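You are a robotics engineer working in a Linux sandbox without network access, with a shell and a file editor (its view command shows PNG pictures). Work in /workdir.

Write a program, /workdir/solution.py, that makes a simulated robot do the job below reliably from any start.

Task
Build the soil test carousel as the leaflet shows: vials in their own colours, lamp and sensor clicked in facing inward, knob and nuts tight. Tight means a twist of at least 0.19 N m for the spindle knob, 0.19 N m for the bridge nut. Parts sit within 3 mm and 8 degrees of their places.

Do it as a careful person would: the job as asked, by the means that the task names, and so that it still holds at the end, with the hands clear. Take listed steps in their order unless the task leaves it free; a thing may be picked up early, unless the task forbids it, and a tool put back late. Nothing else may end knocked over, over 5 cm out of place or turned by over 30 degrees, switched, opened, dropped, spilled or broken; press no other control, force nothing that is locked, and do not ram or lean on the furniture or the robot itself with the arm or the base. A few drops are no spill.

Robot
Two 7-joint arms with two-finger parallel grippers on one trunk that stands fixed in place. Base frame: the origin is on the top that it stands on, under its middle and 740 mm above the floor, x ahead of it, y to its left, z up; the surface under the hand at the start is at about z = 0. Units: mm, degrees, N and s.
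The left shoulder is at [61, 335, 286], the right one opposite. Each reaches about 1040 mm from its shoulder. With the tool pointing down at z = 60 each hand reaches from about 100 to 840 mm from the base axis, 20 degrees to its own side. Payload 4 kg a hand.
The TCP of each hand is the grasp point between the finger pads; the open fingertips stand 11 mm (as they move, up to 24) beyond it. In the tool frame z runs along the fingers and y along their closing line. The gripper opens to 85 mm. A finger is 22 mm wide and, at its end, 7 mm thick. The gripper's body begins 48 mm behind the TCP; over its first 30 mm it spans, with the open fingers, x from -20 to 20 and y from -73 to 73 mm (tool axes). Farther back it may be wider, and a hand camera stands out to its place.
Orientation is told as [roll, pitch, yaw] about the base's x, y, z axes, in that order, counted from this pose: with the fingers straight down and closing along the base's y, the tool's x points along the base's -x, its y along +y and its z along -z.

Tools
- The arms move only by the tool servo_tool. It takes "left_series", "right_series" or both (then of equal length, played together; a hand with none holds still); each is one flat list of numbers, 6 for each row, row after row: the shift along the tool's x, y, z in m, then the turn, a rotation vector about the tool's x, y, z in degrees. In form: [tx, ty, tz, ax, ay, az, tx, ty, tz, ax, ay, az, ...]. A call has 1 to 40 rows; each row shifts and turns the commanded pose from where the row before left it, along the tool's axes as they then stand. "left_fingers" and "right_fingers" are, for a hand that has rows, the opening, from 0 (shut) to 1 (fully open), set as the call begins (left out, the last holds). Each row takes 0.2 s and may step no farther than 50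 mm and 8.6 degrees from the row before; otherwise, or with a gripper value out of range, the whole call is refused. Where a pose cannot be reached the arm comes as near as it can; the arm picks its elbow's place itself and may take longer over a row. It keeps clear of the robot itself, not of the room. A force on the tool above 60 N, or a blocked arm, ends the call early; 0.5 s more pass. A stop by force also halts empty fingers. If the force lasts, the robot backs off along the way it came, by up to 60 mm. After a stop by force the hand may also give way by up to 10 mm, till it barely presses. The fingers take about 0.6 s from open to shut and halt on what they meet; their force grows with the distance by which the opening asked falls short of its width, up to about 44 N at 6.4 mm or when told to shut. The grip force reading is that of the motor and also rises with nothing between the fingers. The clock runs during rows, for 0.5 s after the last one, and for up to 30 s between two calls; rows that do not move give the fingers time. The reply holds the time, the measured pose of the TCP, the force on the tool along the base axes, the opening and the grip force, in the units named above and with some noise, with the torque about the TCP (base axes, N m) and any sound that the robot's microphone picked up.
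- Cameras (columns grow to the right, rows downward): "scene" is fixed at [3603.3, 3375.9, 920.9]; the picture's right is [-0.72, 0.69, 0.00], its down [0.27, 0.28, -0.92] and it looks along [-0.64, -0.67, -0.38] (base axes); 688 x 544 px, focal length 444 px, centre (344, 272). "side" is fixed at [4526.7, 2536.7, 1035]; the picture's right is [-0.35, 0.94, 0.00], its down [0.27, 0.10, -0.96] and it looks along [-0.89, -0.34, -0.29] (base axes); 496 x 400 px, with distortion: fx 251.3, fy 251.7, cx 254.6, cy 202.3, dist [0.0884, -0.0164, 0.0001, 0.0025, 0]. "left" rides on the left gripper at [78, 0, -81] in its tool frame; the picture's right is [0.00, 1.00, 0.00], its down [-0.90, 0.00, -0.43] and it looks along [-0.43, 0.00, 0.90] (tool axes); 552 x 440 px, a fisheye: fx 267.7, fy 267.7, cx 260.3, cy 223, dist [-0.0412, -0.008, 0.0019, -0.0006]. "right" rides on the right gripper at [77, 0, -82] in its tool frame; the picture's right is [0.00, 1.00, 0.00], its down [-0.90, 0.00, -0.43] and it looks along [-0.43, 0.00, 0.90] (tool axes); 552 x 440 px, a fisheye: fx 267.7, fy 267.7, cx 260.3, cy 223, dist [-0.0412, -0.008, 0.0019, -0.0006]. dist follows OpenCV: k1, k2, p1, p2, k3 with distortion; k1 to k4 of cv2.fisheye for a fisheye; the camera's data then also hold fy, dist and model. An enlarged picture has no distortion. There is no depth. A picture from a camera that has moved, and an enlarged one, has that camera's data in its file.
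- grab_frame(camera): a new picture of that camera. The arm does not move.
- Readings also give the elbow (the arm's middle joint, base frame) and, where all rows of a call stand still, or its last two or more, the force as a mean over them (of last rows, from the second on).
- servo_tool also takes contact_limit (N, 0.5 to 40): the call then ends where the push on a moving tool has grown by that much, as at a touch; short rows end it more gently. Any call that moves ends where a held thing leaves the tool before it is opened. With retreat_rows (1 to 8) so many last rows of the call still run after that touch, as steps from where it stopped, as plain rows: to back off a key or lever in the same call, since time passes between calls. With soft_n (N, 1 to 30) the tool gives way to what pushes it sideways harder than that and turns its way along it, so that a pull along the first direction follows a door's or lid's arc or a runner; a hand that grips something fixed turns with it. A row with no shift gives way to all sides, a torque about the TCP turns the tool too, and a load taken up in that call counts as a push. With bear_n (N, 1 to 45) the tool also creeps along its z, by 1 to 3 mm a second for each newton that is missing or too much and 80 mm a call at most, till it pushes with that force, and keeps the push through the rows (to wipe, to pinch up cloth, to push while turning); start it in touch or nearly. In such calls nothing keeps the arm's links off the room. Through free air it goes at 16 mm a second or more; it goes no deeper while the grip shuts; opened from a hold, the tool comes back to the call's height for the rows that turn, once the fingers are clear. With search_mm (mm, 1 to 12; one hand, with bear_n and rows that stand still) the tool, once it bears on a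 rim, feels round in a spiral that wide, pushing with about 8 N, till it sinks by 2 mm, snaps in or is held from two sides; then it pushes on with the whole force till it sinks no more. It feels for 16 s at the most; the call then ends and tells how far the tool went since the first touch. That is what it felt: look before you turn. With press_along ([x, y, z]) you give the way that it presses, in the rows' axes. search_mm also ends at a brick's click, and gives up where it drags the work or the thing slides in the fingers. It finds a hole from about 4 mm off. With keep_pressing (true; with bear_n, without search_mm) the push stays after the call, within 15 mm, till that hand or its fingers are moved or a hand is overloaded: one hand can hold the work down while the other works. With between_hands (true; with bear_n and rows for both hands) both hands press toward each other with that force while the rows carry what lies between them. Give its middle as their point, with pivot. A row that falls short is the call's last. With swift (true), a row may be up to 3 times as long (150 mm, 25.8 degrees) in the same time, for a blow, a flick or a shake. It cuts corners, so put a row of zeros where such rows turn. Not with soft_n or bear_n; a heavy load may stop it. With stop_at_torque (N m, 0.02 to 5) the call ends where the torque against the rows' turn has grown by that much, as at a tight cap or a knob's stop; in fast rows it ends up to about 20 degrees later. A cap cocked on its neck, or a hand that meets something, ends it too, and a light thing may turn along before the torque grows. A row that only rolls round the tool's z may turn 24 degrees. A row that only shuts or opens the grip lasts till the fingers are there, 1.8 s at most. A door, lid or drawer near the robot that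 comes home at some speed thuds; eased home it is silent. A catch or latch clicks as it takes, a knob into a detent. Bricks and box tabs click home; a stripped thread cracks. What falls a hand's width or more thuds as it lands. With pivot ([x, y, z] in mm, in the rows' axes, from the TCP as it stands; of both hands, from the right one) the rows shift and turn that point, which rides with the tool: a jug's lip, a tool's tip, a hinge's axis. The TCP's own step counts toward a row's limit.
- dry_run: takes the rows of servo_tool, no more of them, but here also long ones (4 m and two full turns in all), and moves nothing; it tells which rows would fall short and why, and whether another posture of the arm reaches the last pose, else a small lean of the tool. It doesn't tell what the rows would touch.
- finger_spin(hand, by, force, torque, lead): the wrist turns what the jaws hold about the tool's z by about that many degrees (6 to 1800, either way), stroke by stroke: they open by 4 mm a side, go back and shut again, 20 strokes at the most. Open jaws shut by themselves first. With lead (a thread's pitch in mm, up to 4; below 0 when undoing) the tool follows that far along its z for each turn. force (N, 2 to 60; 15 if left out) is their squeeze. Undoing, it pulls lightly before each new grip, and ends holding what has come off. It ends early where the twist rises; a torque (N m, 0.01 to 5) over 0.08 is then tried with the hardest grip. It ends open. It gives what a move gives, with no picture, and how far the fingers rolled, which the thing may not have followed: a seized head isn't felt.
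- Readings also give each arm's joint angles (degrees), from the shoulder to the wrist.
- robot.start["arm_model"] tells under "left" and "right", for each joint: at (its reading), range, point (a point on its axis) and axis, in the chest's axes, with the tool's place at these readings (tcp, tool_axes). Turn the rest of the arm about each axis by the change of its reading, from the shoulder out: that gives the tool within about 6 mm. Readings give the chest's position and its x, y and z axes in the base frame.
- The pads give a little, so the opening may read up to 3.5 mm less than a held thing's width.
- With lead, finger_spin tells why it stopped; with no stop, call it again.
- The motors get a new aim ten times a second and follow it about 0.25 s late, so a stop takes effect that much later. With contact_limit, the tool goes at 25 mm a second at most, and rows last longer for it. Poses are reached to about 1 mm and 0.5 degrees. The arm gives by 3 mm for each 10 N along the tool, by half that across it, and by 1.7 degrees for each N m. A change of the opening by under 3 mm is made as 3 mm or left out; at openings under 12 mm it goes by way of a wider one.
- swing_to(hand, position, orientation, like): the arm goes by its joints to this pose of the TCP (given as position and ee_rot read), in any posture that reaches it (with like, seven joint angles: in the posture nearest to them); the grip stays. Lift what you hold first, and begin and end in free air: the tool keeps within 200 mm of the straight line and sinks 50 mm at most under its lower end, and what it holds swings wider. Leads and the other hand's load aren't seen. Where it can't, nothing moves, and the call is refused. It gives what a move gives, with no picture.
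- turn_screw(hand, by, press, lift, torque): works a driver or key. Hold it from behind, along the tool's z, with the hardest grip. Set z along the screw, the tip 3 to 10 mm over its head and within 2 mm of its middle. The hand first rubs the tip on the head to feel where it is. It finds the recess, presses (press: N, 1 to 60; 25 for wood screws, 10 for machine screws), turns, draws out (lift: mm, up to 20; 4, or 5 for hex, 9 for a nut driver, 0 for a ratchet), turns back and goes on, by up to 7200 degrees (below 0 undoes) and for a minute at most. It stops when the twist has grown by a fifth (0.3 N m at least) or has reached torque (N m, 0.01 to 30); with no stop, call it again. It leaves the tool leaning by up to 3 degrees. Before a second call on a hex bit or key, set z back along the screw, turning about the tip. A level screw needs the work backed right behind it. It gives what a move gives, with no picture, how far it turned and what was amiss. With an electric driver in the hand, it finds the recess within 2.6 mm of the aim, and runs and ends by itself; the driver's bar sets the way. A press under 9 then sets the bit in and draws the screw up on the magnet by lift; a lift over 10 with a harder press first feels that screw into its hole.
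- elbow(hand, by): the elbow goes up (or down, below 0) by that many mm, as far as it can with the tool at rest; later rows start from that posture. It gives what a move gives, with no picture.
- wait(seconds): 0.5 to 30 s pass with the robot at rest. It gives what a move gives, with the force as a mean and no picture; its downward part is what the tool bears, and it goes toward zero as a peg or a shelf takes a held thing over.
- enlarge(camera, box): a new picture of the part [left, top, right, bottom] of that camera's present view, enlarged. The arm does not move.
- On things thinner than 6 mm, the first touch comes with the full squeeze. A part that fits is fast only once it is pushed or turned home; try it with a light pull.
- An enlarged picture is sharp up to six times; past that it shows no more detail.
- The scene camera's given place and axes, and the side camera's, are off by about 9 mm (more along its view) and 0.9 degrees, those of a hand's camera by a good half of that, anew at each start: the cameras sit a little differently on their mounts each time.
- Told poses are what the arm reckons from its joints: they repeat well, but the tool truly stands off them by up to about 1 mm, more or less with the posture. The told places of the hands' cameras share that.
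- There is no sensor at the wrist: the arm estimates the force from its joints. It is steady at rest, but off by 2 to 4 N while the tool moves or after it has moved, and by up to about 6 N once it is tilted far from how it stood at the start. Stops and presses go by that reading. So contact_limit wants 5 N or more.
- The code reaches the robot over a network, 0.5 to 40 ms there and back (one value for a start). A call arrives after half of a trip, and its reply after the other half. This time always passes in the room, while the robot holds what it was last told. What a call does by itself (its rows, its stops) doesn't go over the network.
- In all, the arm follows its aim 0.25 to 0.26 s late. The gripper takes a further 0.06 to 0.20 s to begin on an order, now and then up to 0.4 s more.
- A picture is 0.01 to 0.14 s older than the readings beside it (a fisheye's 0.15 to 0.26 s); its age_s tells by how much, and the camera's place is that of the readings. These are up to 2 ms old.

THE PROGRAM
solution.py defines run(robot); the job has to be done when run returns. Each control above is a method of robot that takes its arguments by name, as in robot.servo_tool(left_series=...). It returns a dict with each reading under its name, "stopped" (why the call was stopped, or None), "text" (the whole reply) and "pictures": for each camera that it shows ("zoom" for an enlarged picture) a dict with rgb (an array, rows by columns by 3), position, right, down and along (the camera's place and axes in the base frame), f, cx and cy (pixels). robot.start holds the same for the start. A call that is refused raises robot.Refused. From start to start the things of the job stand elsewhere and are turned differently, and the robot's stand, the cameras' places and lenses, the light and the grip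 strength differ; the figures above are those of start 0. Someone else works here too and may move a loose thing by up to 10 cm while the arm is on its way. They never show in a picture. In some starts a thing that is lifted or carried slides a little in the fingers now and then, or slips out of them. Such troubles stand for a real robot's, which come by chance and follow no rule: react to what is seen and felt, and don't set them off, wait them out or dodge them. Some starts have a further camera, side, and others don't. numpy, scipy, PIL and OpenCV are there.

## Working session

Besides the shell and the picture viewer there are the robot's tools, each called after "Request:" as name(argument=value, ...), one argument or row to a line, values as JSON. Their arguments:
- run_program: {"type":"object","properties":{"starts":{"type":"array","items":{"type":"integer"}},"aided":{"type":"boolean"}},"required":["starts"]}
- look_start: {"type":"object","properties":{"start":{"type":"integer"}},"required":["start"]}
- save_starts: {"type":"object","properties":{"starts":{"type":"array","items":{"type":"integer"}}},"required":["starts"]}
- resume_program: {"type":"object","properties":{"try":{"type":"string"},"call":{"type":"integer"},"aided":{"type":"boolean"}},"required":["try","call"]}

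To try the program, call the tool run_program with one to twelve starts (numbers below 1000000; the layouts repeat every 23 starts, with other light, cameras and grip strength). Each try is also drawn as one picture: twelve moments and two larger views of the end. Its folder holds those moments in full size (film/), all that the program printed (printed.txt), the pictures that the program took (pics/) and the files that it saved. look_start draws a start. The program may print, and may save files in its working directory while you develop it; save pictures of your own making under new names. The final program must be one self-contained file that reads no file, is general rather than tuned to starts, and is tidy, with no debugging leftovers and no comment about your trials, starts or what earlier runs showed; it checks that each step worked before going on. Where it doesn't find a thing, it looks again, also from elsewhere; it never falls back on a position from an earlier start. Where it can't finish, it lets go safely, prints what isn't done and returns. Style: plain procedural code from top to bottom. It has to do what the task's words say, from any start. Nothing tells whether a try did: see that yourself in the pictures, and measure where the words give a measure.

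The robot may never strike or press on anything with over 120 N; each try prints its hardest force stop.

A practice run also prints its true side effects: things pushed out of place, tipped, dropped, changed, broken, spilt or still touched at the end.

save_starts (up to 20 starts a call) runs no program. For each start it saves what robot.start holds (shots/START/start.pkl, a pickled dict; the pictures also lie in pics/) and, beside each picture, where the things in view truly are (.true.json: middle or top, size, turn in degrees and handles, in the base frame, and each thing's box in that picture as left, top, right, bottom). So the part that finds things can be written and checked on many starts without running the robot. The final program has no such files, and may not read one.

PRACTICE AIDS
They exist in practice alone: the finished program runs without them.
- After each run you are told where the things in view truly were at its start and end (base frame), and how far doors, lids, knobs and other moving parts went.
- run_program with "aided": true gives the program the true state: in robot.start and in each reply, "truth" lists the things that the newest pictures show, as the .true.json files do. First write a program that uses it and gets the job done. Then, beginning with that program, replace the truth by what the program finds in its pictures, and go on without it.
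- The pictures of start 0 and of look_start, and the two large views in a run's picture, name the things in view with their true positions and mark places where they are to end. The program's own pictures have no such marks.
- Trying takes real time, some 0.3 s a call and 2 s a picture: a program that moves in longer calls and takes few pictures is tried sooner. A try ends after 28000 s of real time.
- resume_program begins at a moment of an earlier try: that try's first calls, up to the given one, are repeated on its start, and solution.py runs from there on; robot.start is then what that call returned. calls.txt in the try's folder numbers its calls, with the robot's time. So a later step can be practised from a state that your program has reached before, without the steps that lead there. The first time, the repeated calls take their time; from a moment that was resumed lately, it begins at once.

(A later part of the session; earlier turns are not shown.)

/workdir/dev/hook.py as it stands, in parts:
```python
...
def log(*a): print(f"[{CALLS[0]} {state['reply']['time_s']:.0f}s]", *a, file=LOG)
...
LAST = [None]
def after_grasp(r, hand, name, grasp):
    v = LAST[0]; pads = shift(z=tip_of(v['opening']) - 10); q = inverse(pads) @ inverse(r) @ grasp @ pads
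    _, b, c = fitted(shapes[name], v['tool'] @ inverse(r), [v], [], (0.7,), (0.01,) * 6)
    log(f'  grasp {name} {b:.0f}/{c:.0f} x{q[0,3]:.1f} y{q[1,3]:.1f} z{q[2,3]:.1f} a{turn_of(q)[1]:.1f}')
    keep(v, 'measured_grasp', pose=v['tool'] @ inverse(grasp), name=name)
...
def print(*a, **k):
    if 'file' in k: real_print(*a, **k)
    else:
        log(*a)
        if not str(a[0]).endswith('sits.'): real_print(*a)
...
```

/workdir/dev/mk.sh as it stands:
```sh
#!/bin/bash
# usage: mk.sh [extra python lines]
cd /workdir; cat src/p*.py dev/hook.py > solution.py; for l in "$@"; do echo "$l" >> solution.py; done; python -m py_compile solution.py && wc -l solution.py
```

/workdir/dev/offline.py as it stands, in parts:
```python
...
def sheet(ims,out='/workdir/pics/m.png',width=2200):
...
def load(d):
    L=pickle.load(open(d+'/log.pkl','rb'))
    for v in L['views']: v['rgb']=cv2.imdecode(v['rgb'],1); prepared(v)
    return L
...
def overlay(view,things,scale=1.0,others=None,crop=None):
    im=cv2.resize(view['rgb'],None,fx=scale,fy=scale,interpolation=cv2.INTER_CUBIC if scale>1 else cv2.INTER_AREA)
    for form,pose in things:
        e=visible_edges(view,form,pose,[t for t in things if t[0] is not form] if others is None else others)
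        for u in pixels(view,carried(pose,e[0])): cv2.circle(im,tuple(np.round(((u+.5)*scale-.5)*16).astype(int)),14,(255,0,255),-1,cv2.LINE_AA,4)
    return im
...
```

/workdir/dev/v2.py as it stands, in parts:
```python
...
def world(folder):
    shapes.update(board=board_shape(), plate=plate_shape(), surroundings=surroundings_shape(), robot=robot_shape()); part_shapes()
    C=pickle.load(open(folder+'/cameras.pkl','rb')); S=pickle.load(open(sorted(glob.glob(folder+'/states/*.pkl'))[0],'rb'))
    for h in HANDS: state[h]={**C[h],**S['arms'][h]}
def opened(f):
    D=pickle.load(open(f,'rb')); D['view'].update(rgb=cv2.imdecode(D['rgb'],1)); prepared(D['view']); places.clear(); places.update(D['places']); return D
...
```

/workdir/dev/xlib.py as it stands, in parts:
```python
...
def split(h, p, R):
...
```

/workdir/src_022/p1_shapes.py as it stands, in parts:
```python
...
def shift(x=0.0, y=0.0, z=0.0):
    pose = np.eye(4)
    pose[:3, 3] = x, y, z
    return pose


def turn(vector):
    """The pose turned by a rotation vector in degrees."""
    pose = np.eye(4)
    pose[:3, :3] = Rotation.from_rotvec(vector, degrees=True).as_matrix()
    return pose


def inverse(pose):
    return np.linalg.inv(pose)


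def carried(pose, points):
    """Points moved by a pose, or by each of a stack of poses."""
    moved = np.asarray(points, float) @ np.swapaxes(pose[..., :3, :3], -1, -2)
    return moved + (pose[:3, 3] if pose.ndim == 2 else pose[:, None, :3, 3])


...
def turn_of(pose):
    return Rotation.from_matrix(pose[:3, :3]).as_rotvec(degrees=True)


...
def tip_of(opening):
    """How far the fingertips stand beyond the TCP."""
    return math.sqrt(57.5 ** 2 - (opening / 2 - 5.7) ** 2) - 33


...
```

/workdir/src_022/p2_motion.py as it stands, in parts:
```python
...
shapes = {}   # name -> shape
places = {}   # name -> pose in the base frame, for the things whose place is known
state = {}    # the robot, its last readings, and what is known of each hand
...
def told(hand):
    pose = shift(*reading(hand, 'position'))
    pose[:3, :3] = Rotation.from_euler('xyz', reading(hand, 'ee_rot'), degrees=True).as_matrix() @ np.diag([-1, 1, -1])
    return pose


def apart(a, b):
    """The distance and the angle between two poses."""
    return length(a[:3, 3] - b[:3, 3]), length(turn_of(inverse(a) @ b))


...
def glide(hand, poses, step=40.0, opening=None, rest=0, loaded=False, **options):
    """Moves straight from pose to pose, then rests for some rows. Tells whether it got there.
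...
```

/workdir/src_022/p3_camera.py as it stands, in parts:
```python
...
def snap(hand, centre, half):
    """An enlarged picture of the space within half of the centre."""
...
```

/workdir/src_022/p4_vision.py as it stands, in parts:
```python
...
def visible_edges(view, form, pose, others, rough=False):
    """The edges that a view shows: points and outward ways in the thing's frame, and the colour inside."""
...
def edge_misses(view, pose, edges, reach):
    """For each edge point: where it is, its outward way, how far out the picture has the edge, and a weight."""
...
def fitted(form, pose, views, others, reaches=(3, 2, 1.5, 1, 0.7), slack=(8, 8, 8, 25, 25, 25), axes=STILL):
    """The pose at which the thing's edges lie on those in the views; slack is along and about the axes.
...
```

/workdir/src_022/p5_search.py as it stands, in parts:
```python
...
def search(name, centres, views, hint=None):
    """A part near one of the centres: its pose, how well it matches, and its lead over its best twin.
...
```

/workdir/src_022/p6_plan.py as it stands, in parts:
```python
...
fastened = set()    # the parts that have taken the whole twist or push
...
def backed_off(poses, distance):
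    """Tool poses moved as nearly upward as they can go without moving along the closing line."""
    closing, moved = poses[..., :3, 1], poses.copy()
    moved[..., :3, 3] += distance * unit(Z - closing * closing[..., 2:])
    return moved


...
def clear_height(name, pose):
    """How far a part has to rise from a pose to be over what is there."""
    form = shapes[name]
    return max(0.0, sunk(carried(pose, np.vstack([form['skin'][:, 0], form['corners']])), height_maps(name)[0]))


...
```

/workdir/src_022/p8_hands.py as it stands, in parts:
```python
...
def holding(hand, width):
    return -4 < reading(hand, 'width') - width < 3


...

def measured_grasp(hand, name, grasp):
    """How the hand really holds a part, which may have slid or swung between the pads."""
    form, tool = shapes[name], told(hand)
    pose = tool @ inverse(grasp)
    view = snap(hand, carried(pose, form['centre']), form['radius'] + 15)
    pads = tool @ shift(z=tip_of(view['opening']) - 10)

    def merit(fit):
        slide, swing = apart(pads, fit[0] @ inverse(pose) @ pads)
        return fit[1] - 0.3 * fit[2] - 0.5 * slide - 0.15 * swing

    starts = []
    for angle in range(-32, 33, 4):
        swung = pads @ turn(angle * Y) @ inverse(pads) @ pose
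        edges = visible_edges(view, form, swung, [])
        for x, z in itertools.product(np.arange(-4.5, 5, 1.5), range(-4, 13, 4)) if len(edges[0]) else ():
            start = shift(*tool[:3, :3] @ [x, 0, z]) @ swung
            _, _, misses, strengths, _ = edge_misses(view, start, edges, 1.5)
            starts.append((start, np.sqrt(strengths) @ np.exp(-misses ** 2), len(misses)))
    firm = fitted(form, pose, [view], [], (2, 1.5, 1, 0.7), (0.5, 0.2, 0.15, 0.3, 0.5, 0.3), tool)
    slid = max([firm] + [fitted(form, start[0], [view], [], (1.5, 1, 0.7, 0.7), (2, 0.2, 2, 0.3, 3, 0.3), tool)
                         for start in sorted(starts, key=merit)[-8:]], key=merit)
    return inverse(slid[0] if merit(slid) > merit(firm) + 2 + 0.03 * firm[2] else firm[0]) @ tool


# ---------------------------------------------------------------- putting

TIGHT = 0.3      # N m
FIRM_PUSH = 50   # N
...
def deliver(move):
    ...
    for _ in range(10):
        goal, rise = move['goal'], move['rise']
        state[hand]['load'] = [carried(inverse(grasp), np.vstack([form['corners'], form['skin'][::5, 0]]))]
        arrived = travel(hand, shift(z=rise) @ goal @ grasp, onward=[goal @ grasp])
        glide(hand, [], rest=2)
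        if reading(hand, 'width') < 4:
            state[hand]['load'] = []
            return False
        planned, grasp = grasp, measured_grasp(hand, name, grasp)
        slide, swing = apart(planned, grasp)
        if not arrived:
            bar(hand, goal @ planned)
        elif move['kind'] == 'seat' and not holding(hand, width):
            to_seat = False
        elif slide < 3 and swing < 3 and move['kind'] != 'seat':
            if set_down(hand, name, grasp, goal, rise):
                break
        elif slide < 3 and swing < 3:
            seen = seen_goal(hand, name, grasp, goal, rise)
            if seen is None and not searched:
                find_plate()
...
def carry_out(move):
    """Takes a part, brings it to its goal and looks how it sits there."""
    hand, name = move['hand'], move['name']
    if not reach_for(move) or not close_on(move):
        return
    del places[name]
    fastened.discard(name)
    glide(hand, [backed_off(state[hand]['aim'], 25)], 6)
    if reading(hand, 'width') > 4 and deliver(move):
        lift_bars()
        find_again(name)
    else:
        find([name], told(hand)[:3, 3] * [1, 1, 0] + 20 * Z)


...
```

View /workdir/runs/022_start79/film.png

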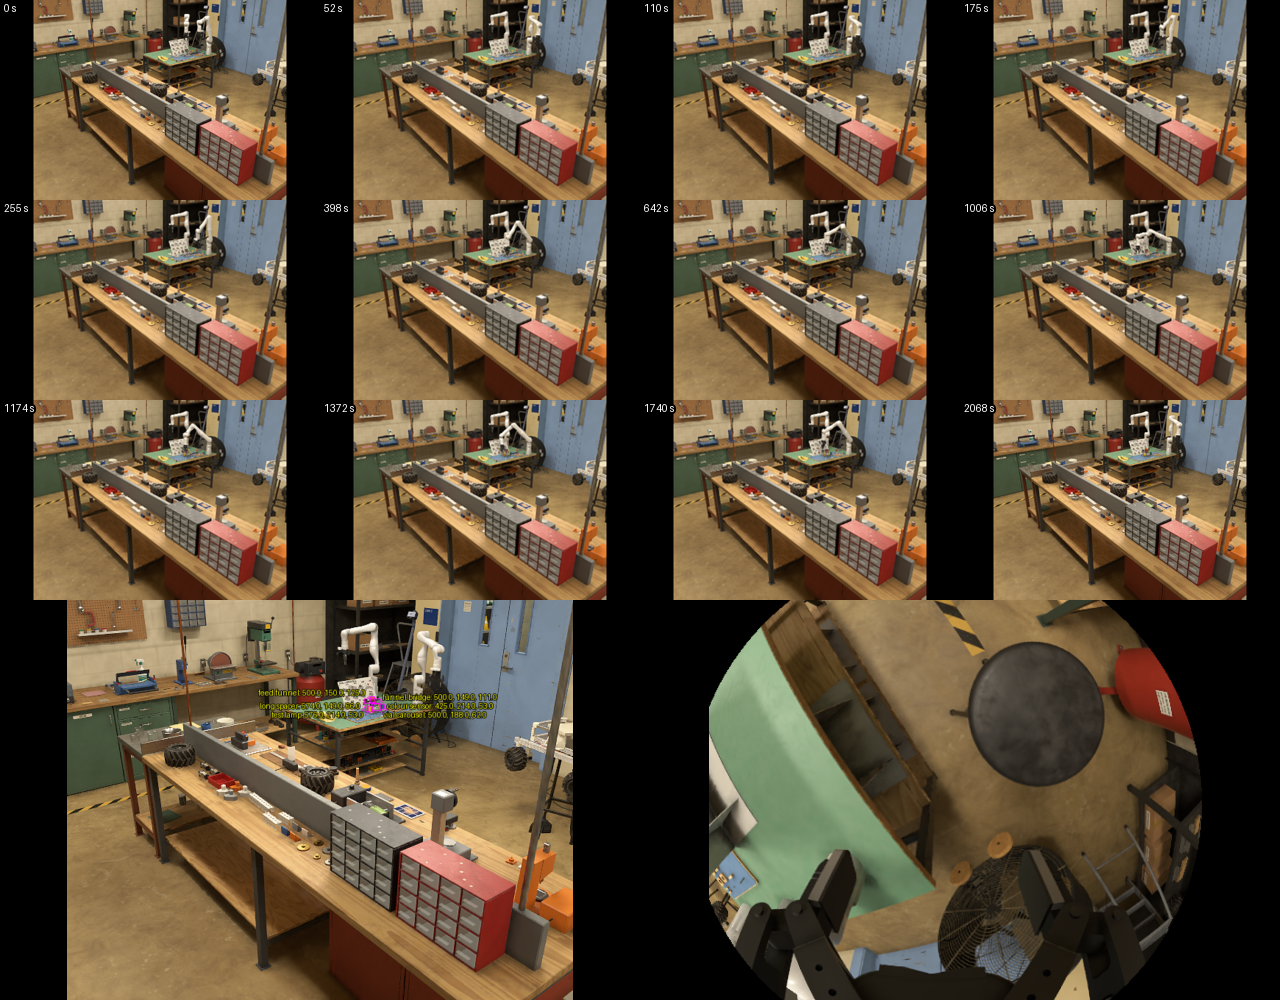

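```bash
cd /workdir; cat > dev/fin.py <<'E'
import sys,glob,pickle,cv2,numpy as np
ims=[]
for d in sys.argv[1:]:
    fs=sorted(glob.glob(d+'/views/*.pkl'))
    g=[f for f in fs if 'seen_goal' in f][-1]; e=[f for f in fs if 'examine' in f][-1]
    col=[cv2.resize(cv2.imdecode(pickle.load(open(f,'rb'))['rgb'],1)[...,::-1],(330,330),interpolation=cv2.INTER_AREA) for f in (g,e)]
    im=np.vstack(col); cv2.putText(im,d.split('start')[1],(5,20),0,.7,(0,255,255),2); ims.append(im)
cv2.imwrite('pics/m.png',np.hstack(ims))
E
python dev/fin.py runs/022_start*; cat dev/show.sh; grep -n "MOVE bearing\|misfit bearing\|PRESS bearing" runs/022_start7[346]/log.txt | cut -c1-190; dev/show.sh 022_start76 396 408 | cut -c1-200;  dev/show.sh 022_start76 436 446 | cut -c1-200; dev/show.sh 022_start82 884 894 | cut -c1-200
```

```text
#!/bin/bash
# show.sh folder from to
awk -v a=$2 -v b=$3 '{n=substr($1,2)+0} n>=a && n<=b' /workdir/runs/$1/log.txt | grep -v DRY | sed -E "s/\{'contact_limit': ([0-9]+)\}/L\1/; s/stopped in row ([0-9]+) \((left|right) hand\): (F~|the force on the tool changed).*/STOP\1/; s/ +/ /g; s/\{'by.*'lead': 1.0\}/spin/" | cut -c1-${4:-170}
runs/022_start73/log.txt:43:[184 320s] MOVE bearing right upright cost 5.1 lean 20/20 w33/48 grasp [-8.  0. 28.] from (127.7,113.5,23.7 t180.0) to (10.0,-249.9,11.0 t0.0) cpu 53
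runs/022_start73/log.txt:52:[207 354s] MOVE bearing right seat cost 0.9 lean 0/0 w33/48 grasp [ 0.   0.  25.4] from (9.0,-250.7,11.0 t0.0) to (0.0,0.0,26.0 t0.0) cpu 55
runs/022_start73/log.txt:64:[234 386s]   misfit bearing [ 1.8 53.1  0. ]
runs/022_start73/log.txt:65:[234 386s] PRESS bearing
runs/022_start73/log.txt:86:[261 425s]   misfit bearing [ 0.4 -0.6  0.5]
runs/022_start74/log.txt:41:[178 294s] MOVE bearing left upright cost 4.7 lean 5/20 w33/48 grasp [-8.  0. 28.] from (187.8,75.3,16.5 t159.2) to (49.7,-210.0,11.0 t0.0) cpu 46
runs/022_start74/log.txt:50:[202 329s] MOVE bearing right seat cost 1.2 lean 0/0 w33/48 grasp [ 0.   0.  25.4] from (49.6,-210.6,11.5 t0.0) to (0.0,0.0,26.0 t0.0) cpu 48
runs/022_start74/log.txt:63:[236 383s]   misfit bearing [ 0.4 54.8  0. ]
runs/022_start74/log.txt:64:[236 383s] PRESS bearing
runs/022_start74/log.txt:82:[264 420s]   misfit bearing [ 0.4 -0.   0. ]
runs/022_start76/log.txt:41:[176 271s] MOVE bearing right upright cost 4.4 lean 10/10 w33/48 grasp [-3.7  0.  27.1] from (171.1,125.8,11.1 t0.0) to (-10.2,-290.0,11.0 t0.0) cpu 41
runs/022_start76/log.txt:50:[202 307s] MOVE bearing right seat cost 0.9 lean 0/0 w33/48 grasp [ 0.   0.  25.4] from (-11.1,-290.0,10.3 t0.0) to (0.0,0.0,26.0 t0.0) cpu 42
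runs/022_start76/log.txt:63:[234 347s]   misfit bearing [ 1.4 54.2  0. ]
runs/022_start76/log.txt:64:[234 347s] PRESS bearing
runs/022_start76/log.txt:83:[263 386s]   misfit bearing [ 0.5 -2.7  0. ]
runs/022_start76/log.txt:84:[263 386s] PRESS bearing
runs/022_start76/log.txt:97:[282 413s]   misfit bearing [ 1.  -1.1  0. ]
[397 766s] fit follow_plate 74/132 d [0.36 0.3 0. ] rot [-0. 0. -0.1]
[397 766s] search yellow vial 2 (20.7,33.7,41.2 t0.0) [0.22 0.67] 61.0
[397 766s] misfit yellow vial [ 1.4 -0.3 0. ]
[397 766s] The yellow vial sits.
[397 766s] MOVE red vial left seat cost 1.0 lean 10/10 w18/33 grasp [-3.9 0. 44.1] from (69.9,321.7,10.0 t0.0) to (-39.2,0.4,41.5 t0.0) cpu 66
[401 784s] fit drift_of 68/97 d [1.06 1.18 0.14] rot [-0.1 0.1 0.1]
[402 784s] l L10 [ 66.1 318.1 77.5] [-0.3, 9.7, -149.7] F [-0.3, 1.2, -0.5] w 32.9 
[403 786s] l L8 [ 65.8 317.7 52.5] [-0.3, 9.7, -149.7] F [-1.2, -0.1, 1.1] w 32.9 
[404 789s] BAR left (68.0,319.2,54.0 t170.0)
[441 837s] fit follow_plate 37/54 d [ 0.97 0.18 -0. ] rot [ 0. 0. -0.]
[441 837s] search red vial 2 (-37.4,-0.0,41.1 t0.0) [0.22 0.67] 61.6
[441 837s] misfit red vial [ 1.8 -0.4 0. ]
[441 837s] The red vial sits.
[441 837s] MOVE purple vial right seat cost 1.1 lean 10/10 w18/33 grasp [-3.9 0. 56.1] from (-121.8,288.9,10.3 t0.0) to (-19.8,-33.4,41.5 t0.0) cpu 77
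[444 858s] BAR right (-125.5,287.5,66.4 t170.0)
[444 858s] MOVE purple vial right seat cost 0.9 lean 10/10 w18/33 grasp [-4.2 0. 58. ] from (-121.8,288.9,10.3 t0.0) to (-19.8,-33.4,41.5 t0.0) cpu 80
[889 1935s] fit follow_plate 22/38 d [-0.21 -0.24 0. ] rot [0. 0. 0.]
[889 1935s] search nut 2 2 (-38.8,73.9,115.8 t0.0) [0.14 0.45] 17.4
[889 1935s] misfit nut 2 [0.1 0.8 0. ]
[889 1935s] The nut 2 sits.
[889 1935s] MOVE funnel right upright cost 5.3 lean 15/52 w44/59 grasp [-9.6 0. 53.5] from (-104.1,214.3,15.5 t66.7) to (60.7,-208.9,10.7 t0.0) cpu 138
[892 1950s] BAR right (-107.5,259.5,45.4 t165.3)
[892 1950s] MOVE funnel right upright cost 5.2 lean 31/38 w44/59 grasp [-7.5 0. 55.6] from (-104.1,214.3,15.5 t66.7) to (-49.3,-199.2,10.7 t0.0) cpu 139
```

View /workdir/pics/m.png

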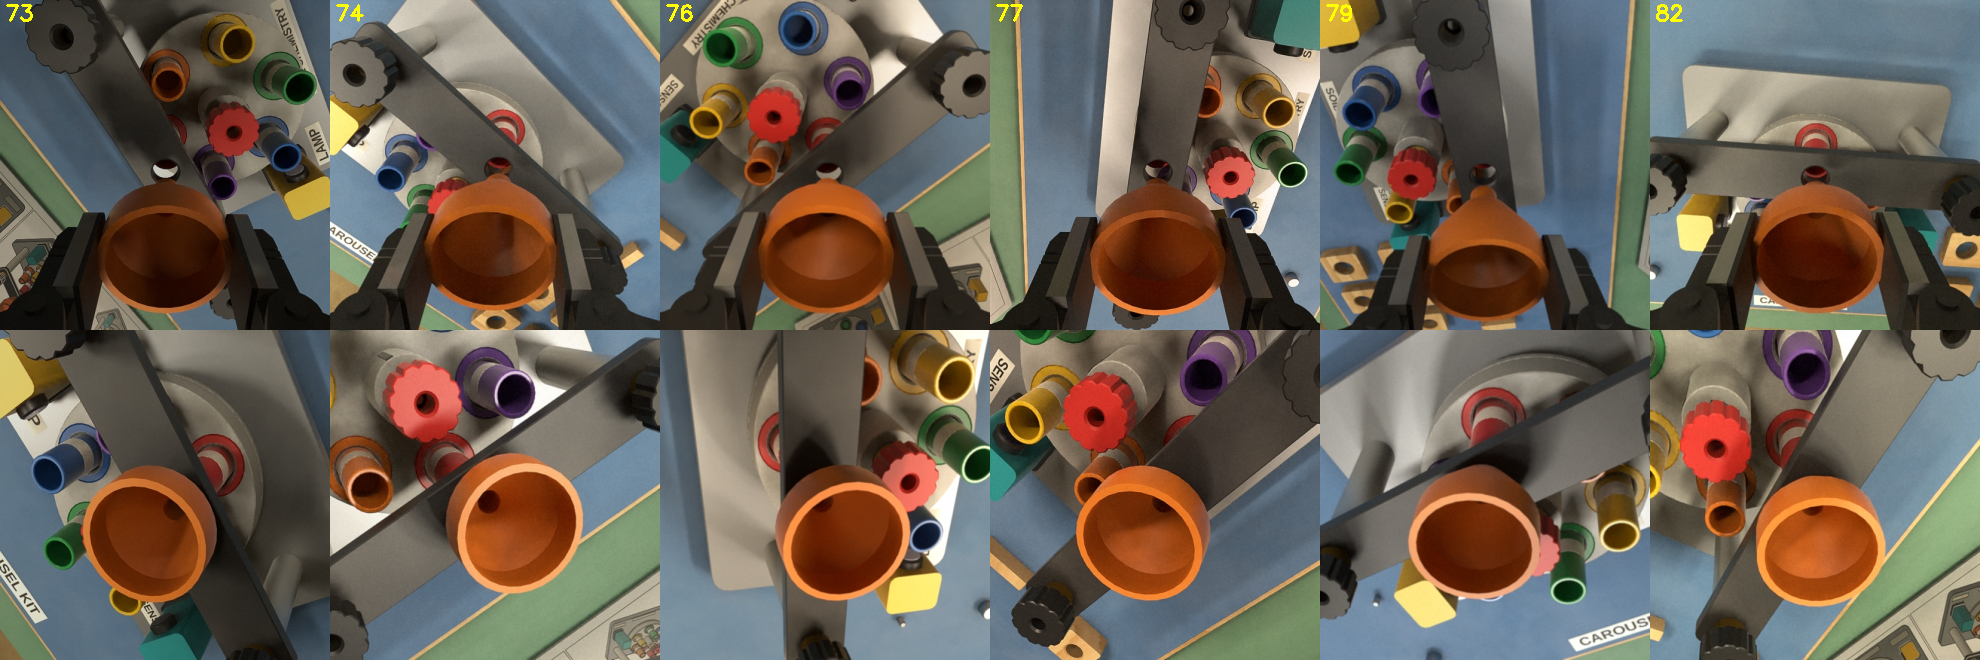

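```bash
cd /workdir; dev/show.sh 022_start74 760 870 150 | grep -v "follow_plate" | head -70; dev/show.sh 022_start79 455 485 | head -20; cat dev/v2.py | head -20
```

```text
[760 1395s] r L10 [ -89.2 -313.8 88.6] [0.0, -0.2, 86.8] F [2.0, -1.0, 0.1] w 33.6 
[761 1397s] r L8 [ -89.3 -313.3 63.3] [0.0, -0.2, 86.8] F [0.2, -0.9, 0.2] w 33.6 
[766 1403s] r {} [ -89. -313.4 64. ] [-0.1, -0.2, 86.3] F [1.5, -1.2, 0.7] w 18.0 
[771 1410s] grasp spacer 1 25/110 x-0.5 y0.0 z-0.1 a0.3
[772 1410s] fit seen_goal 112/253 d [-0.88 0.06 -0.03] rot [ 0. 0. -0.]
[772 1410s] goal (-39.0,-73.1,26.0 t0.0)
[778 1415s] r L7 [-37.8 -76. 158. ] [0.0, 0.1, 98.6] F [1.7, -3.2, 0.3] w 18.0 STOP14
[779 1419s] r L7 [-37.7 -75.8 158.5] [-0.2, -0.2, 99.0] F [2.2, -2.5, 1.6] w 18.0 STOP4
[780 1420s] r L12 [-35.9 -78.6 152.2] [-0.4, 0.3, 98.8] F [1.3, -1.1, 0.8] w 18.0 STOP8
[781 1422s] r L12 [-32.3 -82.4 142. ] [-0.8, 0.5, 98.5] F [2.0, -2.0, 0.6] w 18.0 STOP9
[782 1424s] r L12 [-28.4 -85. 130.8] [-1.3, 0.6, 98.2] F [2.2, -1.6, -0.4] w 18.0 STOP10
[783 1427s] r L12 [-27.4 -84.9 107.9] [-1.4, 0.3, 98.1] F [2.1, -2.8, -1.7] w 18.0 STOP16
[784 1431s] r L12 [-28.4 -86.6 99.9] [-1.4, 0.0, 98.2] F [2.8, -1.7, 0.2] w 18.0 STOP8
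[785 1433s] r L12 [-28.6 -86.7 95. ] [-1.7, -0.4, 98.3] F [1.3, -1.2, 0.3] w 18.0 STOP7
[786 1435s] r L12 [-29. -87.1 90.8] [-1.4, -0.3, 98.1] F [1.0, -2.9, -2.4] w 18.0 STOP7
[787 1437s] r L12 [-29.3 -87. 91.3] [-0.8, 0.0, 98.6] F [1.0, -2.9, -1.1] w 18.0 STOP5
[787 1438s] insert spacer 1 True (-28.7,-86.7,37.9 t0.8)
[796 1448s] search spacer 1 2 (-24.3,-126.5,39.9 t64.0) [0.07 0.26] 7.3
[799 1453s] search spacer 1 3 (-23.9,-129.9,31.6 t49.0) [0.26 0.16] 9.1
[799 1453s] FIND ['spacer 1'] [ 459. -137.81 78.45]
[808 1465s] search spacer 1 3 (-38.1,-53.1,31.2 t86.9) [0.23 0.31] 103.4
[814 1473s] search spacer 1 2 (-29.1,-53.3,38.9 t93.5) [0.28 0.26] 15.5
[817 1478s] search spacer 1 3 (-25.9,-52.4,36.0 t90.3) [0.27 0.61] 51.3
[817 1478s] MOVE spacer 2 right seat cost 0.6 lean 10/10 w18/33 grasp [-2.5 0. 53.2] from (-87.4,314.4,10.8 t0.0) to (-38.8,74.0,26.0 t0.0) cpu 142
[820 1490s] fit drift_of 41/80 d [ 1.12 -0.01 0.19] rot [-0.1 0.2 -0. ]
[821 1490s] r L10 [-86.3 313. 89. ] [-0.2, 9.9, -48.2] F [0.9, -1.6, 1.4] w 32.4 
[822 1493s] r L8 [-85.8 313.2 63.9] [-0.2, 9.9, -48.2] F [2.8, -0.8, 0.8] w 32.4 
[827 1498s] r {} [-85.9 314.1 63.9] [-0.2, 9.9, -48.1] F [1.8, -1.3, 1.5] w 18.0 
[832 1506s] grasp spacer 2 46/109 x-0.3 y-0.2 z0.0 a0.3
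[833 1506s] fit seen_goal 72/152 d [-1.15 0.01 -0.23] rot [ 0. 0. -0.1]
[833 1506s] goal (-38.8,72.8,26.0 t0.0)
[839 1511s] r L7 [-38.4 72.8 100.4] [0.1, 9.8, -85.3] F [-0.1, -0.1, 0.7] w 18.0 
[840 1519s] r L7 [-38.8 72.8 79. ] [0.1, 9.7, -85.3] F [0.3, -1.1, 2.1] w 18.0 STOP13
[841 1523s] r L7 [-38.6 72.2 78.9] [0.1, 10.5, -85.2] F [-1.5, -0.5, 7.0] w 18.0 
[841 1524s] insert spacer 2 True (-39.1,75.1,25.7 t0.8)
[850 1535s] search spacer 2 2 (-38.6,75.0,25.8 t0.0) [0.08 0.49] 110.1
[850 1535s] misfit spacer 2 [ 1.1 -0.2 0. ]
[850 1535s] The spacer 2 sits.
[850 1535s] MOVE spacer 1 right upright cost 5.4 lean 45/45 w18/33 grasp [-10.2 0. 73.2] from (-26.0,-52.5,36.0 t90.3) to (-90.8,-160.5,10.6 t0.0) cpu
[853 1543s] fit drift_of 55/101 d [ 0.44 -0.12 -0.34] rot [-0. 0.9 0. ]
[854 1543s] r L10 [ -23.9 -126.3 70.5] [0.1, -45.4, 91.7] F [2.3, 0.6, -0.2] w 33.2 
[855 1544s] r L8 [ -24.3 -125.9 46.2] [0.2, -45.4, 91.7] F [1.8, -0.1, -0.7] w 33.2 
[859 1549s] r {} [ -23.8 -126.4 45.6] [0.2, -45.4, 91.2] F [2.2, 1.5, -0.1] w 18.0 
[864 1559s] grasp spacer 1 26/44 x-0.9 y-0.2 z5.5 a3.7
[868 1567s] grasp spacer 1 26/44 x-1.0 y0.1 z-0.2 a0.7
[870 1569s] r L5 [ 29.4 -204.7 88.6] [-0.4, 40.7, 149.8] F [1.0, -2.1, -0.8] w 18.0 STOP12
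[457 945s] fit follow_plate 50/78 d [-0.28 -0.51 0. ] rot [-0. -0. 0.1]
[457 945s] search orange vial 2 (-19.0,33.9,41.5 t0.0) [0.2 0.68] 56.3
[457 945s] misfit orange vial [ 0.7 -0.2 0. ]
[457 945s] The orange vial sits.
[457 945s] MOVE green vial left upright cost 6.1 lean 37/52 w18/33 grasp [-17.7 0. 59.8] from (172.8,351.8,8.8 t88.7) to (120.0,-10.0,10.4 t0.0) cpu 86
[460 952s] fit drift_of 92/139 d [ 1.06 -0.21 -0.73] rot [-0. 0.2 -0. ]
[461 952s] l L10 [232.6 361.3 51.9] [0.3, -36.7, -81.9] F [1.1, -1.5, 0.2] w 33.2 
[462 953s] l L8 [231.8 360.2 27.4] [0.2, -36.7, -81.8] F [0.2, -1.9, 0.6] w 33.2 
[467 959s] l {} [232.8 360.5 28.2] [0.3, -36.6, -81.9] F [0.3, -2.3, 0.0] w 17.6 
[472 970s] grasp green vial 35/64 x1.0 y-0.1 z1.1 a11.1
[476 977s] grasp green vial 37/66 x-1.0 y-0.7 z1.2 a-12.0
[480 981s] grasp green vial 39/66 x0.6 y-0.1 z0.1 a-0.0
[482 982s] l L5 [ -0.3 -233.1 72.1] [-1.1, 52.8, -151.0] F [3.0, -1.5, 1.6] w 17.6 STOP11
[483 985s] l L5 [ -0.8 -233. 72.1] [-1.6, 52.9, -151.2] F [3.1, -1.2, 1.1] w 17.6 STOP5
exec(open('/workdir/dev/offline.py').read())
def world(folder):
    shapes.update(board=board_shape(), plate=plate_shape(), surroundings=surroundings_shape(), robot=robot_shape()); part_shapes()
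    C=pickle.load(open(folder+'/cameras.pkl','rb')); S=pickle.load(open(sorted(glob.glob(folder+'/states/*.pkl'))[0],'rb'))
    for h in HANDS: state[h]={**C[h],**S['arms'][h]}
def opened(f):
    D=pickle.load(open(f,'rb')); D['view'].update(rgb=cv2.imdecode(D['rgb'],1)); prepared(D['view']); places.clear(); places.update(D['places']); return D
if __name__=='__main__':
    ims=[]
    for f in sys.argv[1:]:
        world(f.split('/views')[0]); D=opened(f)
        ims.append(overlay(D['view'],[(shapes[D['name']],D['pose'])]))
    sheet(ims,width=1700)
```

```bash
cd /workdir; OMP_NUM_THREADS=1 python dev/v2.py runs/022_start74/views/0771_* runs/022_start74/views/0772_* runs/022_start74/views/0832_* runs/022_start79/views/047[26]_meas* runs/022_start79/views/0480_meas*; python - <<'E'
import cv2
im=cv2.imread('/workdir/pics/m.png'); print(im.shape)
E
dev/show.sh 022_start74 766 771 200; sed -n '767,771p' runs/022_start74/calls.txt
```

```text
(1104, 1700, 3)
[766 1403s] r {} [ -89. -313.4 64. ] [-0.1, -0.2, 86.3] F [1.5, -1.2, 0.7] w 18.0 
[771 1410s] grasp spacer 1 25/110 x-0.5 y0.0 z-0.1 a0.3
767 1406.1 s servo_tool
768 1406.2 s dry_run
769 1409.1 s servo_tool
770 1410.0 s servo_tool
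771 1410.0 s enlarge
```

View /workdir/pics/m.png

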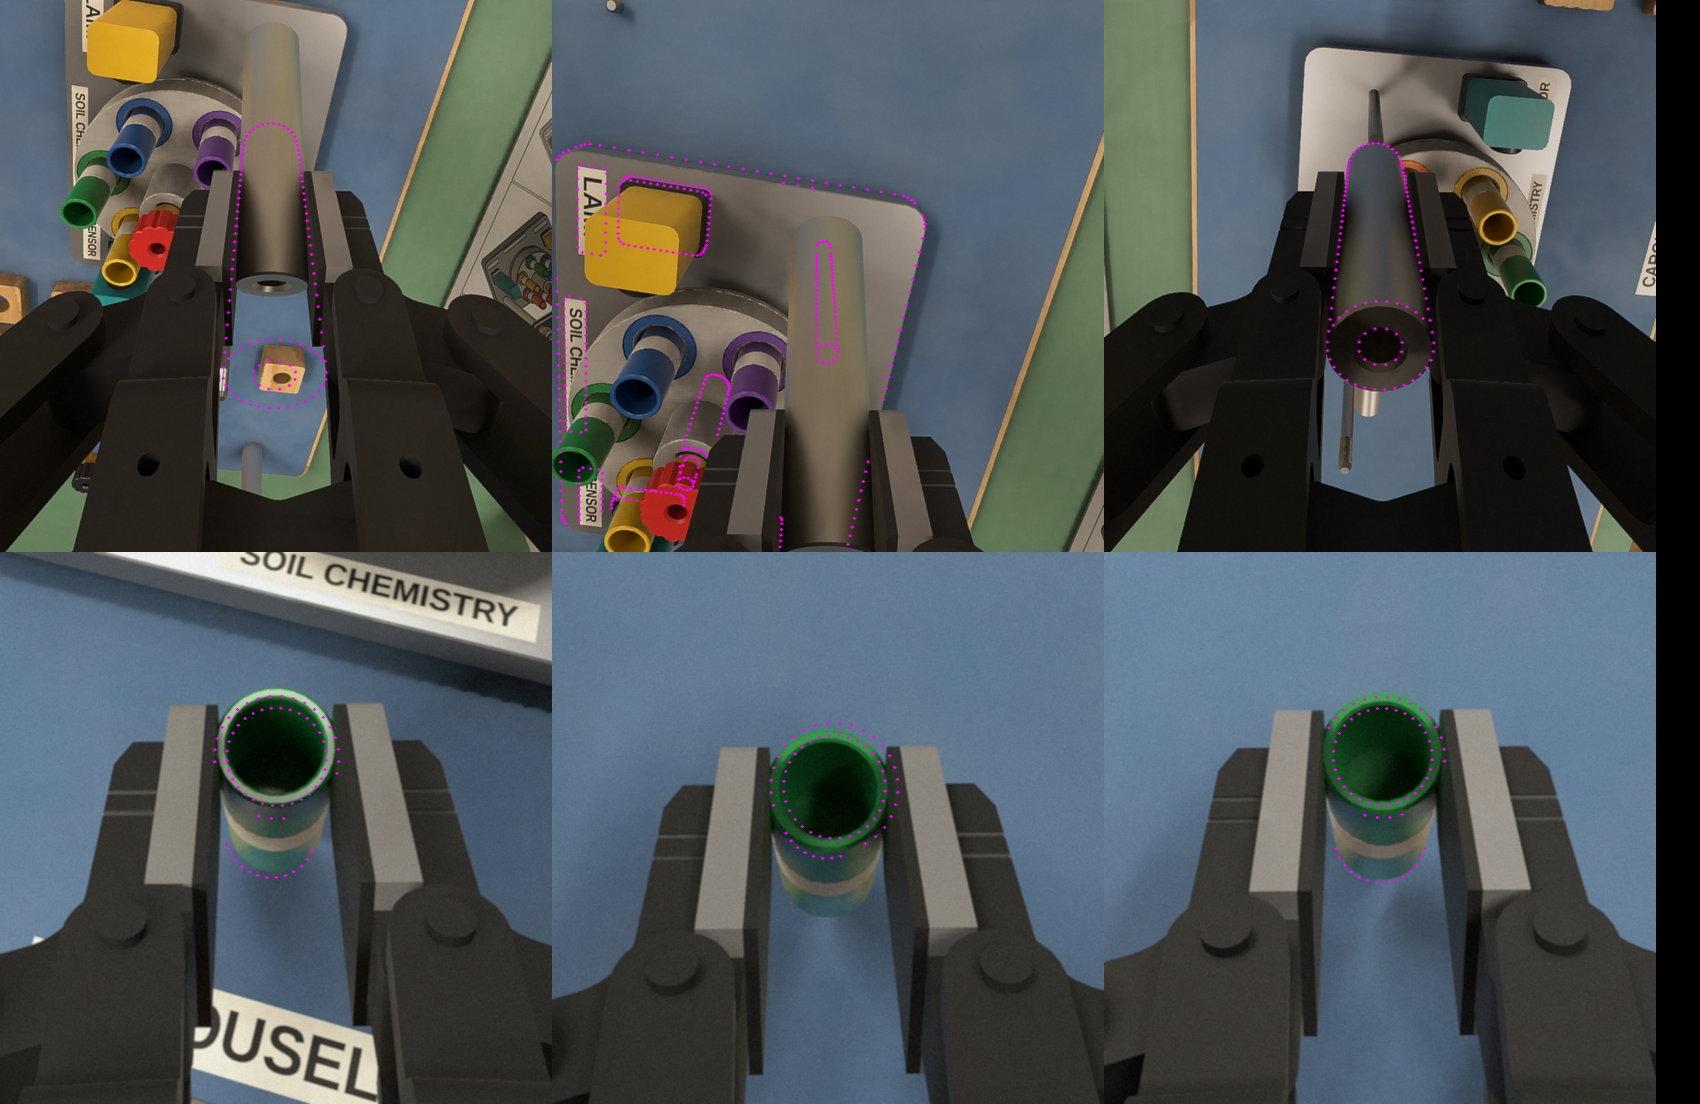

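```bash
cd /workdir; cat > dev/ed.py <<'E'
def edit(p,*pairs):
    s=open('/workdir/src/'+p).read()
    for a,b in pairs:
        assert s.count(a)==1,(p,a,s.count(a))
        s=s.replace(a,b)
    open('/workdir/src/'+p,'w').write(s)
E
python - <<'E'
exec(open('/workdir/dev/ed.py').read())
s=open('/workdir/src/p8_hands.py').read()
old=s[s.index("def measured_grasp"):s.index("\n\n# ---------------------------------------------------------------- putting")]
new='''def slid_fit(form, pose, view, swing):
    """The best fit for a part that may have slid between the pads, and swung by up to that angle."""
    tool = view['tool']
    pads = tool @ shift(z=tip_of(view['opening']) - 10)

    def merit(fit):
        slide, angle = apart(pads, fit[0] @ inverse(pose) @ pads)
        return fit[1] - 0.3 * fit[2] - (16 * slide + 4.8 * angle) / swing

    starts = []
    for angle in range(-swing, swing + 1, 4):
        swung = pads @ turn(angle * Y) @ inverse(pads) @ pose
        edges = visible_edges(view, form, swung, [])
        slides = itertools.product(np.arange(-3, 4) * 1.5, range(-4, 13, 4)) if swing < 45 else itertools.product(
            range(-14, 15, 2), range(-8, 21, 4))
        for x, z in slides if len(edges[0]) else ():
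            start = shift(*tool[:3, :3] @ [x, 0, z]) @ swung
            _, _, misses, strengths, _ = edge_misses(view, start, edges, 1.5)
            starts.append((start, np.sqrt(strengths) @ np.exp(-misses ** 2), len(misses)))
    firm = fitted(form, pose, [view], [], (2, 1.5, 1, 0.7), (0.5, 0.2, 0.15, 0.3, 0.5, 0.3), tool)
    slid = max([firm] + [fitted(form, start[0], [view], [], (1.5, 1, 0.7, 0.7), (2, 0.2, 2, 0.3, 3, 0.3), tool)
                         for start in sorted(starts, key=merit)[-swing // 4:]], key=merit)
    return slid if merit(slid) > merit(firm) + 2 + 0.03 * firm[2] else firm


def measured_grasp(hand, name, grasp):
    """How the hand really holds a part, and whether its picture bears that out."""
    form, tool = shapes[name], told(hand)
    pose = tool @ inverse(grasp)
    view = snap(hand, carried(pose, form['centre']), form['radius'] + 15)
    for swing in (32, 96):
        seen, borne, count = slid_fit(form, pose, view, swing)
        if borne >= 0.31 * count:
            return inverse(seen) @ tool, True
    return grasp, False
'''
edit('p8_hands.py',(old,new),
("        planned, grasp = grasp, measured_grasp(hand, name, grasp)\n","        planned, (grasp, known) = grasp, measured_grasp(hand, name, grasp)\n"),
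("        elif move['kind'] == 'seat' and not holding(hand, width):","        elif move['kind'] == 'seat' and not (known and holding(hand, width)):"),
("""    del places[name]
    fastened.discard(name)
    glide(hand, [backed_off(state[hand]['aim'], 25)], 6)
""","""    rise = max(25, clear_height(name, places.pop(name)) + 10)
    fastened.discard(name)
    glide(hand, [shift(z=rise) @ state[hand]['aim']], 6)
"""))
p='/workdir/dev/hook.py'; s=open(p).read()
s=s.replace("def after_grasp(r, hand, name, grasp):\n","def after_grasp(r, hand, name, grasp):\n    r, known = r\n    if not known: log('  UNKNOWN grasp BAR')\n")
open(p,'w').write(s)
E
cat > dev/a5.py <<'E'
exec(open('/workdir/dev/v2.py').read().split("if __name__")[0])
ims=[]; ratios=[]
for f in sys.argv[1:]:
    world(f.split('/views')[0]); D=opened(f); v=D['view']; form=shapes[D['name']]; t=time.time()
    for swing in (32,96):
        seen,b,c=slid_fit(form,D['pose'],v,swing)
        pads=v['tool']@shift(z=tip_of(v['opening'])-10); q=inverse(pads)@seen@inverse(D['pose'])@pads
        print(f[-40:],swing,round(b),c,q[:3,3].round(1),turn_of(q).round(1),round(time.time()-t,1))
    ims.append(overlay(v,[(form,seen)]))
sheet(ims,width=1700)
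E
OMP_NUM_THREADS=1 timeout 500 python dev/a5.py runs/022_start74/views/0771_* runs/022_start74/views/0832_* runs/020_start55/views/0817_meas*
```

```text
22_start74/views/0771_measured_grasp.pkl 32 25 109.0 [-0.5  0.  -0.1] [-0.1  0.3 -0. ] 0.5
22_start74/views/0771_measured_grasp.pkl 96 50 110.0 [11.8  0.1 23.3] [-0.2 28.8  0.1] 4.4
22_start74/views/0832_measured_grasp.pkl 32 45 109.0 [-0.3 -0.2  0. ] [0.1 0.3 0. ] 0.5
22_start74/views/0832_measured_grasp.pkl 96 45 109.0 [-0.3 -0.2  0. ] [0.1 0.3 0. ] 4.2
20_start55/views/0817_measured_grasp.pkl 32 28 72.0 [-0.8  0.1  4. ] [ 0. -1.  0.] 0.5
20_start55/views/0817_measured_grasp.pkl 96 29 72.0 [-1.   0.1  4.4] [ 0.  -0.9  0. ] 4.4
```

View /workdir/pics/m.png

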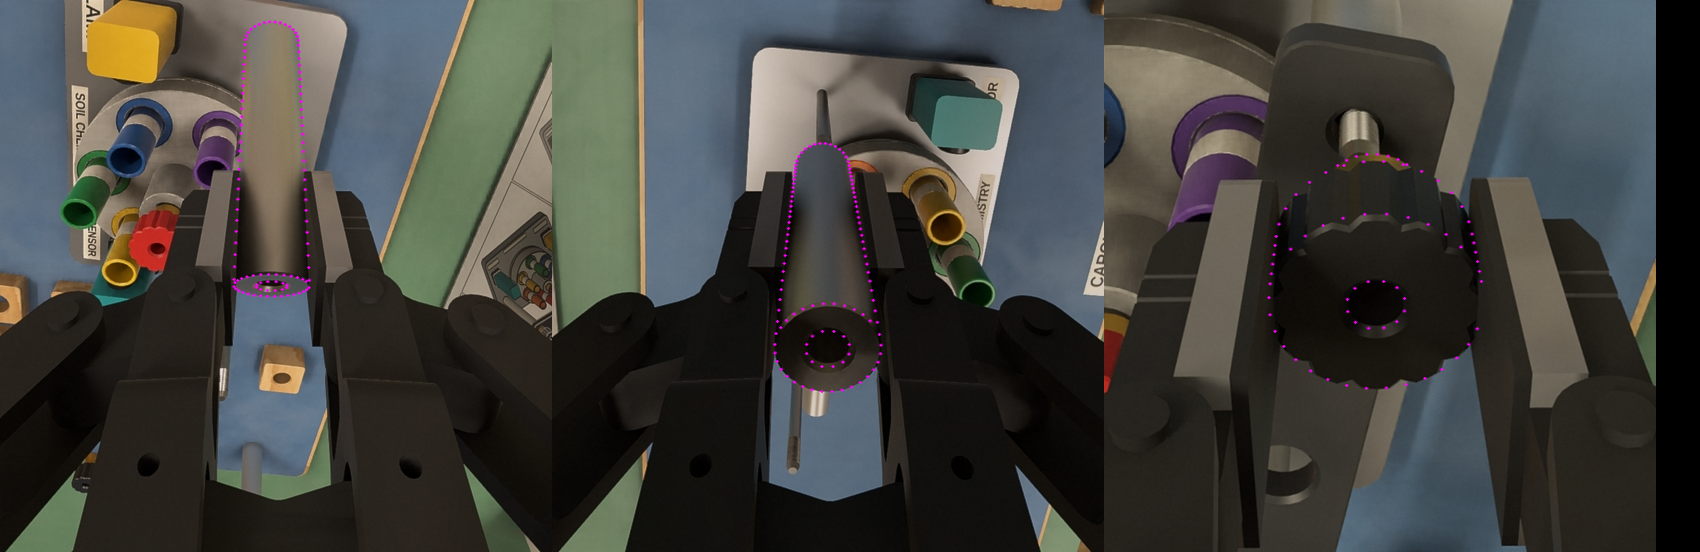

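```bash
cd /workdir; python - <<'E'
import re,glob,collections
r=collections.defaultdict(list)
for f in glob.glob('runs/02[02]*/log.txt')+glob.glob('runs/017*/log.txt'):
    for l in open(f):
        m=re.search(r'  grasp (.*) (\d+)/(\d+) x',l)
        if m: r[re.sub(r'.* vial','vial',m[1]).split(' ')[0]].append((round(int(m[2])/max(1,int(m[3])),2),f[5:16]))
for k in sorted(r): print(k,len(r[k]),sorted(r[k])[:4],sorted(r[k])[len(r[k])//2][0])
E
```

```text
bearing 21 [(0.45, '020_start59'), (0.45, '022_start79'), (0.46, '017_start3/'), (0.46, '020_start48')] 0.51
bridge 14 [(0.48, '022_start77'), (0.51, '022_start74'), (0.52, '020_start48'), (0.52, '020_start59')] 0.59
carousel 16 [(0.65, '020_start48'), (0.66, '017_start0/'), (0.66, '017_start6/'), (0.66, '020_start56')] 0.68
funnel 15 [(0.51, '022_start79'), (0.57, '020_start48'), (0.58, '020_start58'), (0.6, '022_start77')] 0.63
knob 18 [(0.27, '017_start3/'), (0.41, '022_start79'), (0.42, '017_start0/'), (0.43, '020_start48')] 0.48
lamp 42 [(0.41, '017_start3/'), (0.46, '017_start3/'), (0.48, '022_start77'), (0.49, '022_start79')] 0.6
nut 35 [(0.34, '017_start6/'), (0.35, '017_start0/'), (0.36, '020_start58'), (0.37, '017_start0/')] 0.41
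sensor 51 [(0.31, '017_start3/'), (0.42, '017_start3/'), (0.43, '017_start3/'), (0.46, '020_start48')] 0.66
spacer 41 [(0.23, '022_start74'), (0.37, '017_start3/'), (0.37, '017_start3/'), (0.39, '020_start48')] 0.49
vial 119 [(0.27, '017_start3/'), (0.38, '022_start79'), (0.4, '017_start1/'), (0.4, '020_start56')] 0.52
```

```bash
cd /workdir; python - <<'E'
exec(open('/workdir/dev/ed.py').read())
edit('p8_hands.py',("""    for swing in (32, 96):
        seen, borne, count = slid_fit(form, pose, view, swing)
        if borne >= 0.31 * count:
            return inverse(seen) @ tool, True
    return grasp, False
""","""    seen, borne, count = slid_fit(form, pose, view, 32)
    if borne < 0.33 * count:
        wide = slid_fit(form, pose, view, 96)
        if wide[1] > 0.4 * wide[2]:
            seen, borne, count = wide
    return inverse(seen) @ tool, borne >= 0.25 * count
"""),
("""    tool = view['tool']
    pads = tool @ shift(z=tip_of(view['opening']) - 10)

    def merit""","""    tool = view['tool']
    pads = tool @ shift(z=tip_of(view['opening']) - 10)
    asides, outs = (np.arange(-4.5, 5, 1.5), range(-4, 13, 4)) if swing < 45 else (range(-14, 15, 2), range(-8, 25, 4))

    def merit"""),
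("""        slides = itertools.product(np.arange(-3, 4) * 1.5, range(-4, 13, 4)) if swing < 45 else itertools.product(
            range(-14, 15, 2), range(-8, 21, 4))
        for x, z in slides if len(edges[0]) else ():""","""        for x, z in itertools.product(asides, outs) if len(edges[0]) else ():"""))
E
OMP_NUM_THREADS=1 timeout 500 python dev/a5.py runs/022_start74/views/0771_*; dev/mk.sh
```

```text
22_start74/views/0771_measured_grasp.pkl 32 25 109.0 [-0.5  0.  -0.1] [-0.1  0.3 -0. ] 0.5
22_start74/views/0771_measured_grasp.pkl 96 52 111.0 [11.5  0.1 23.7] [-0.2 29.1  0. ] 4.6
1982 solution.py
```

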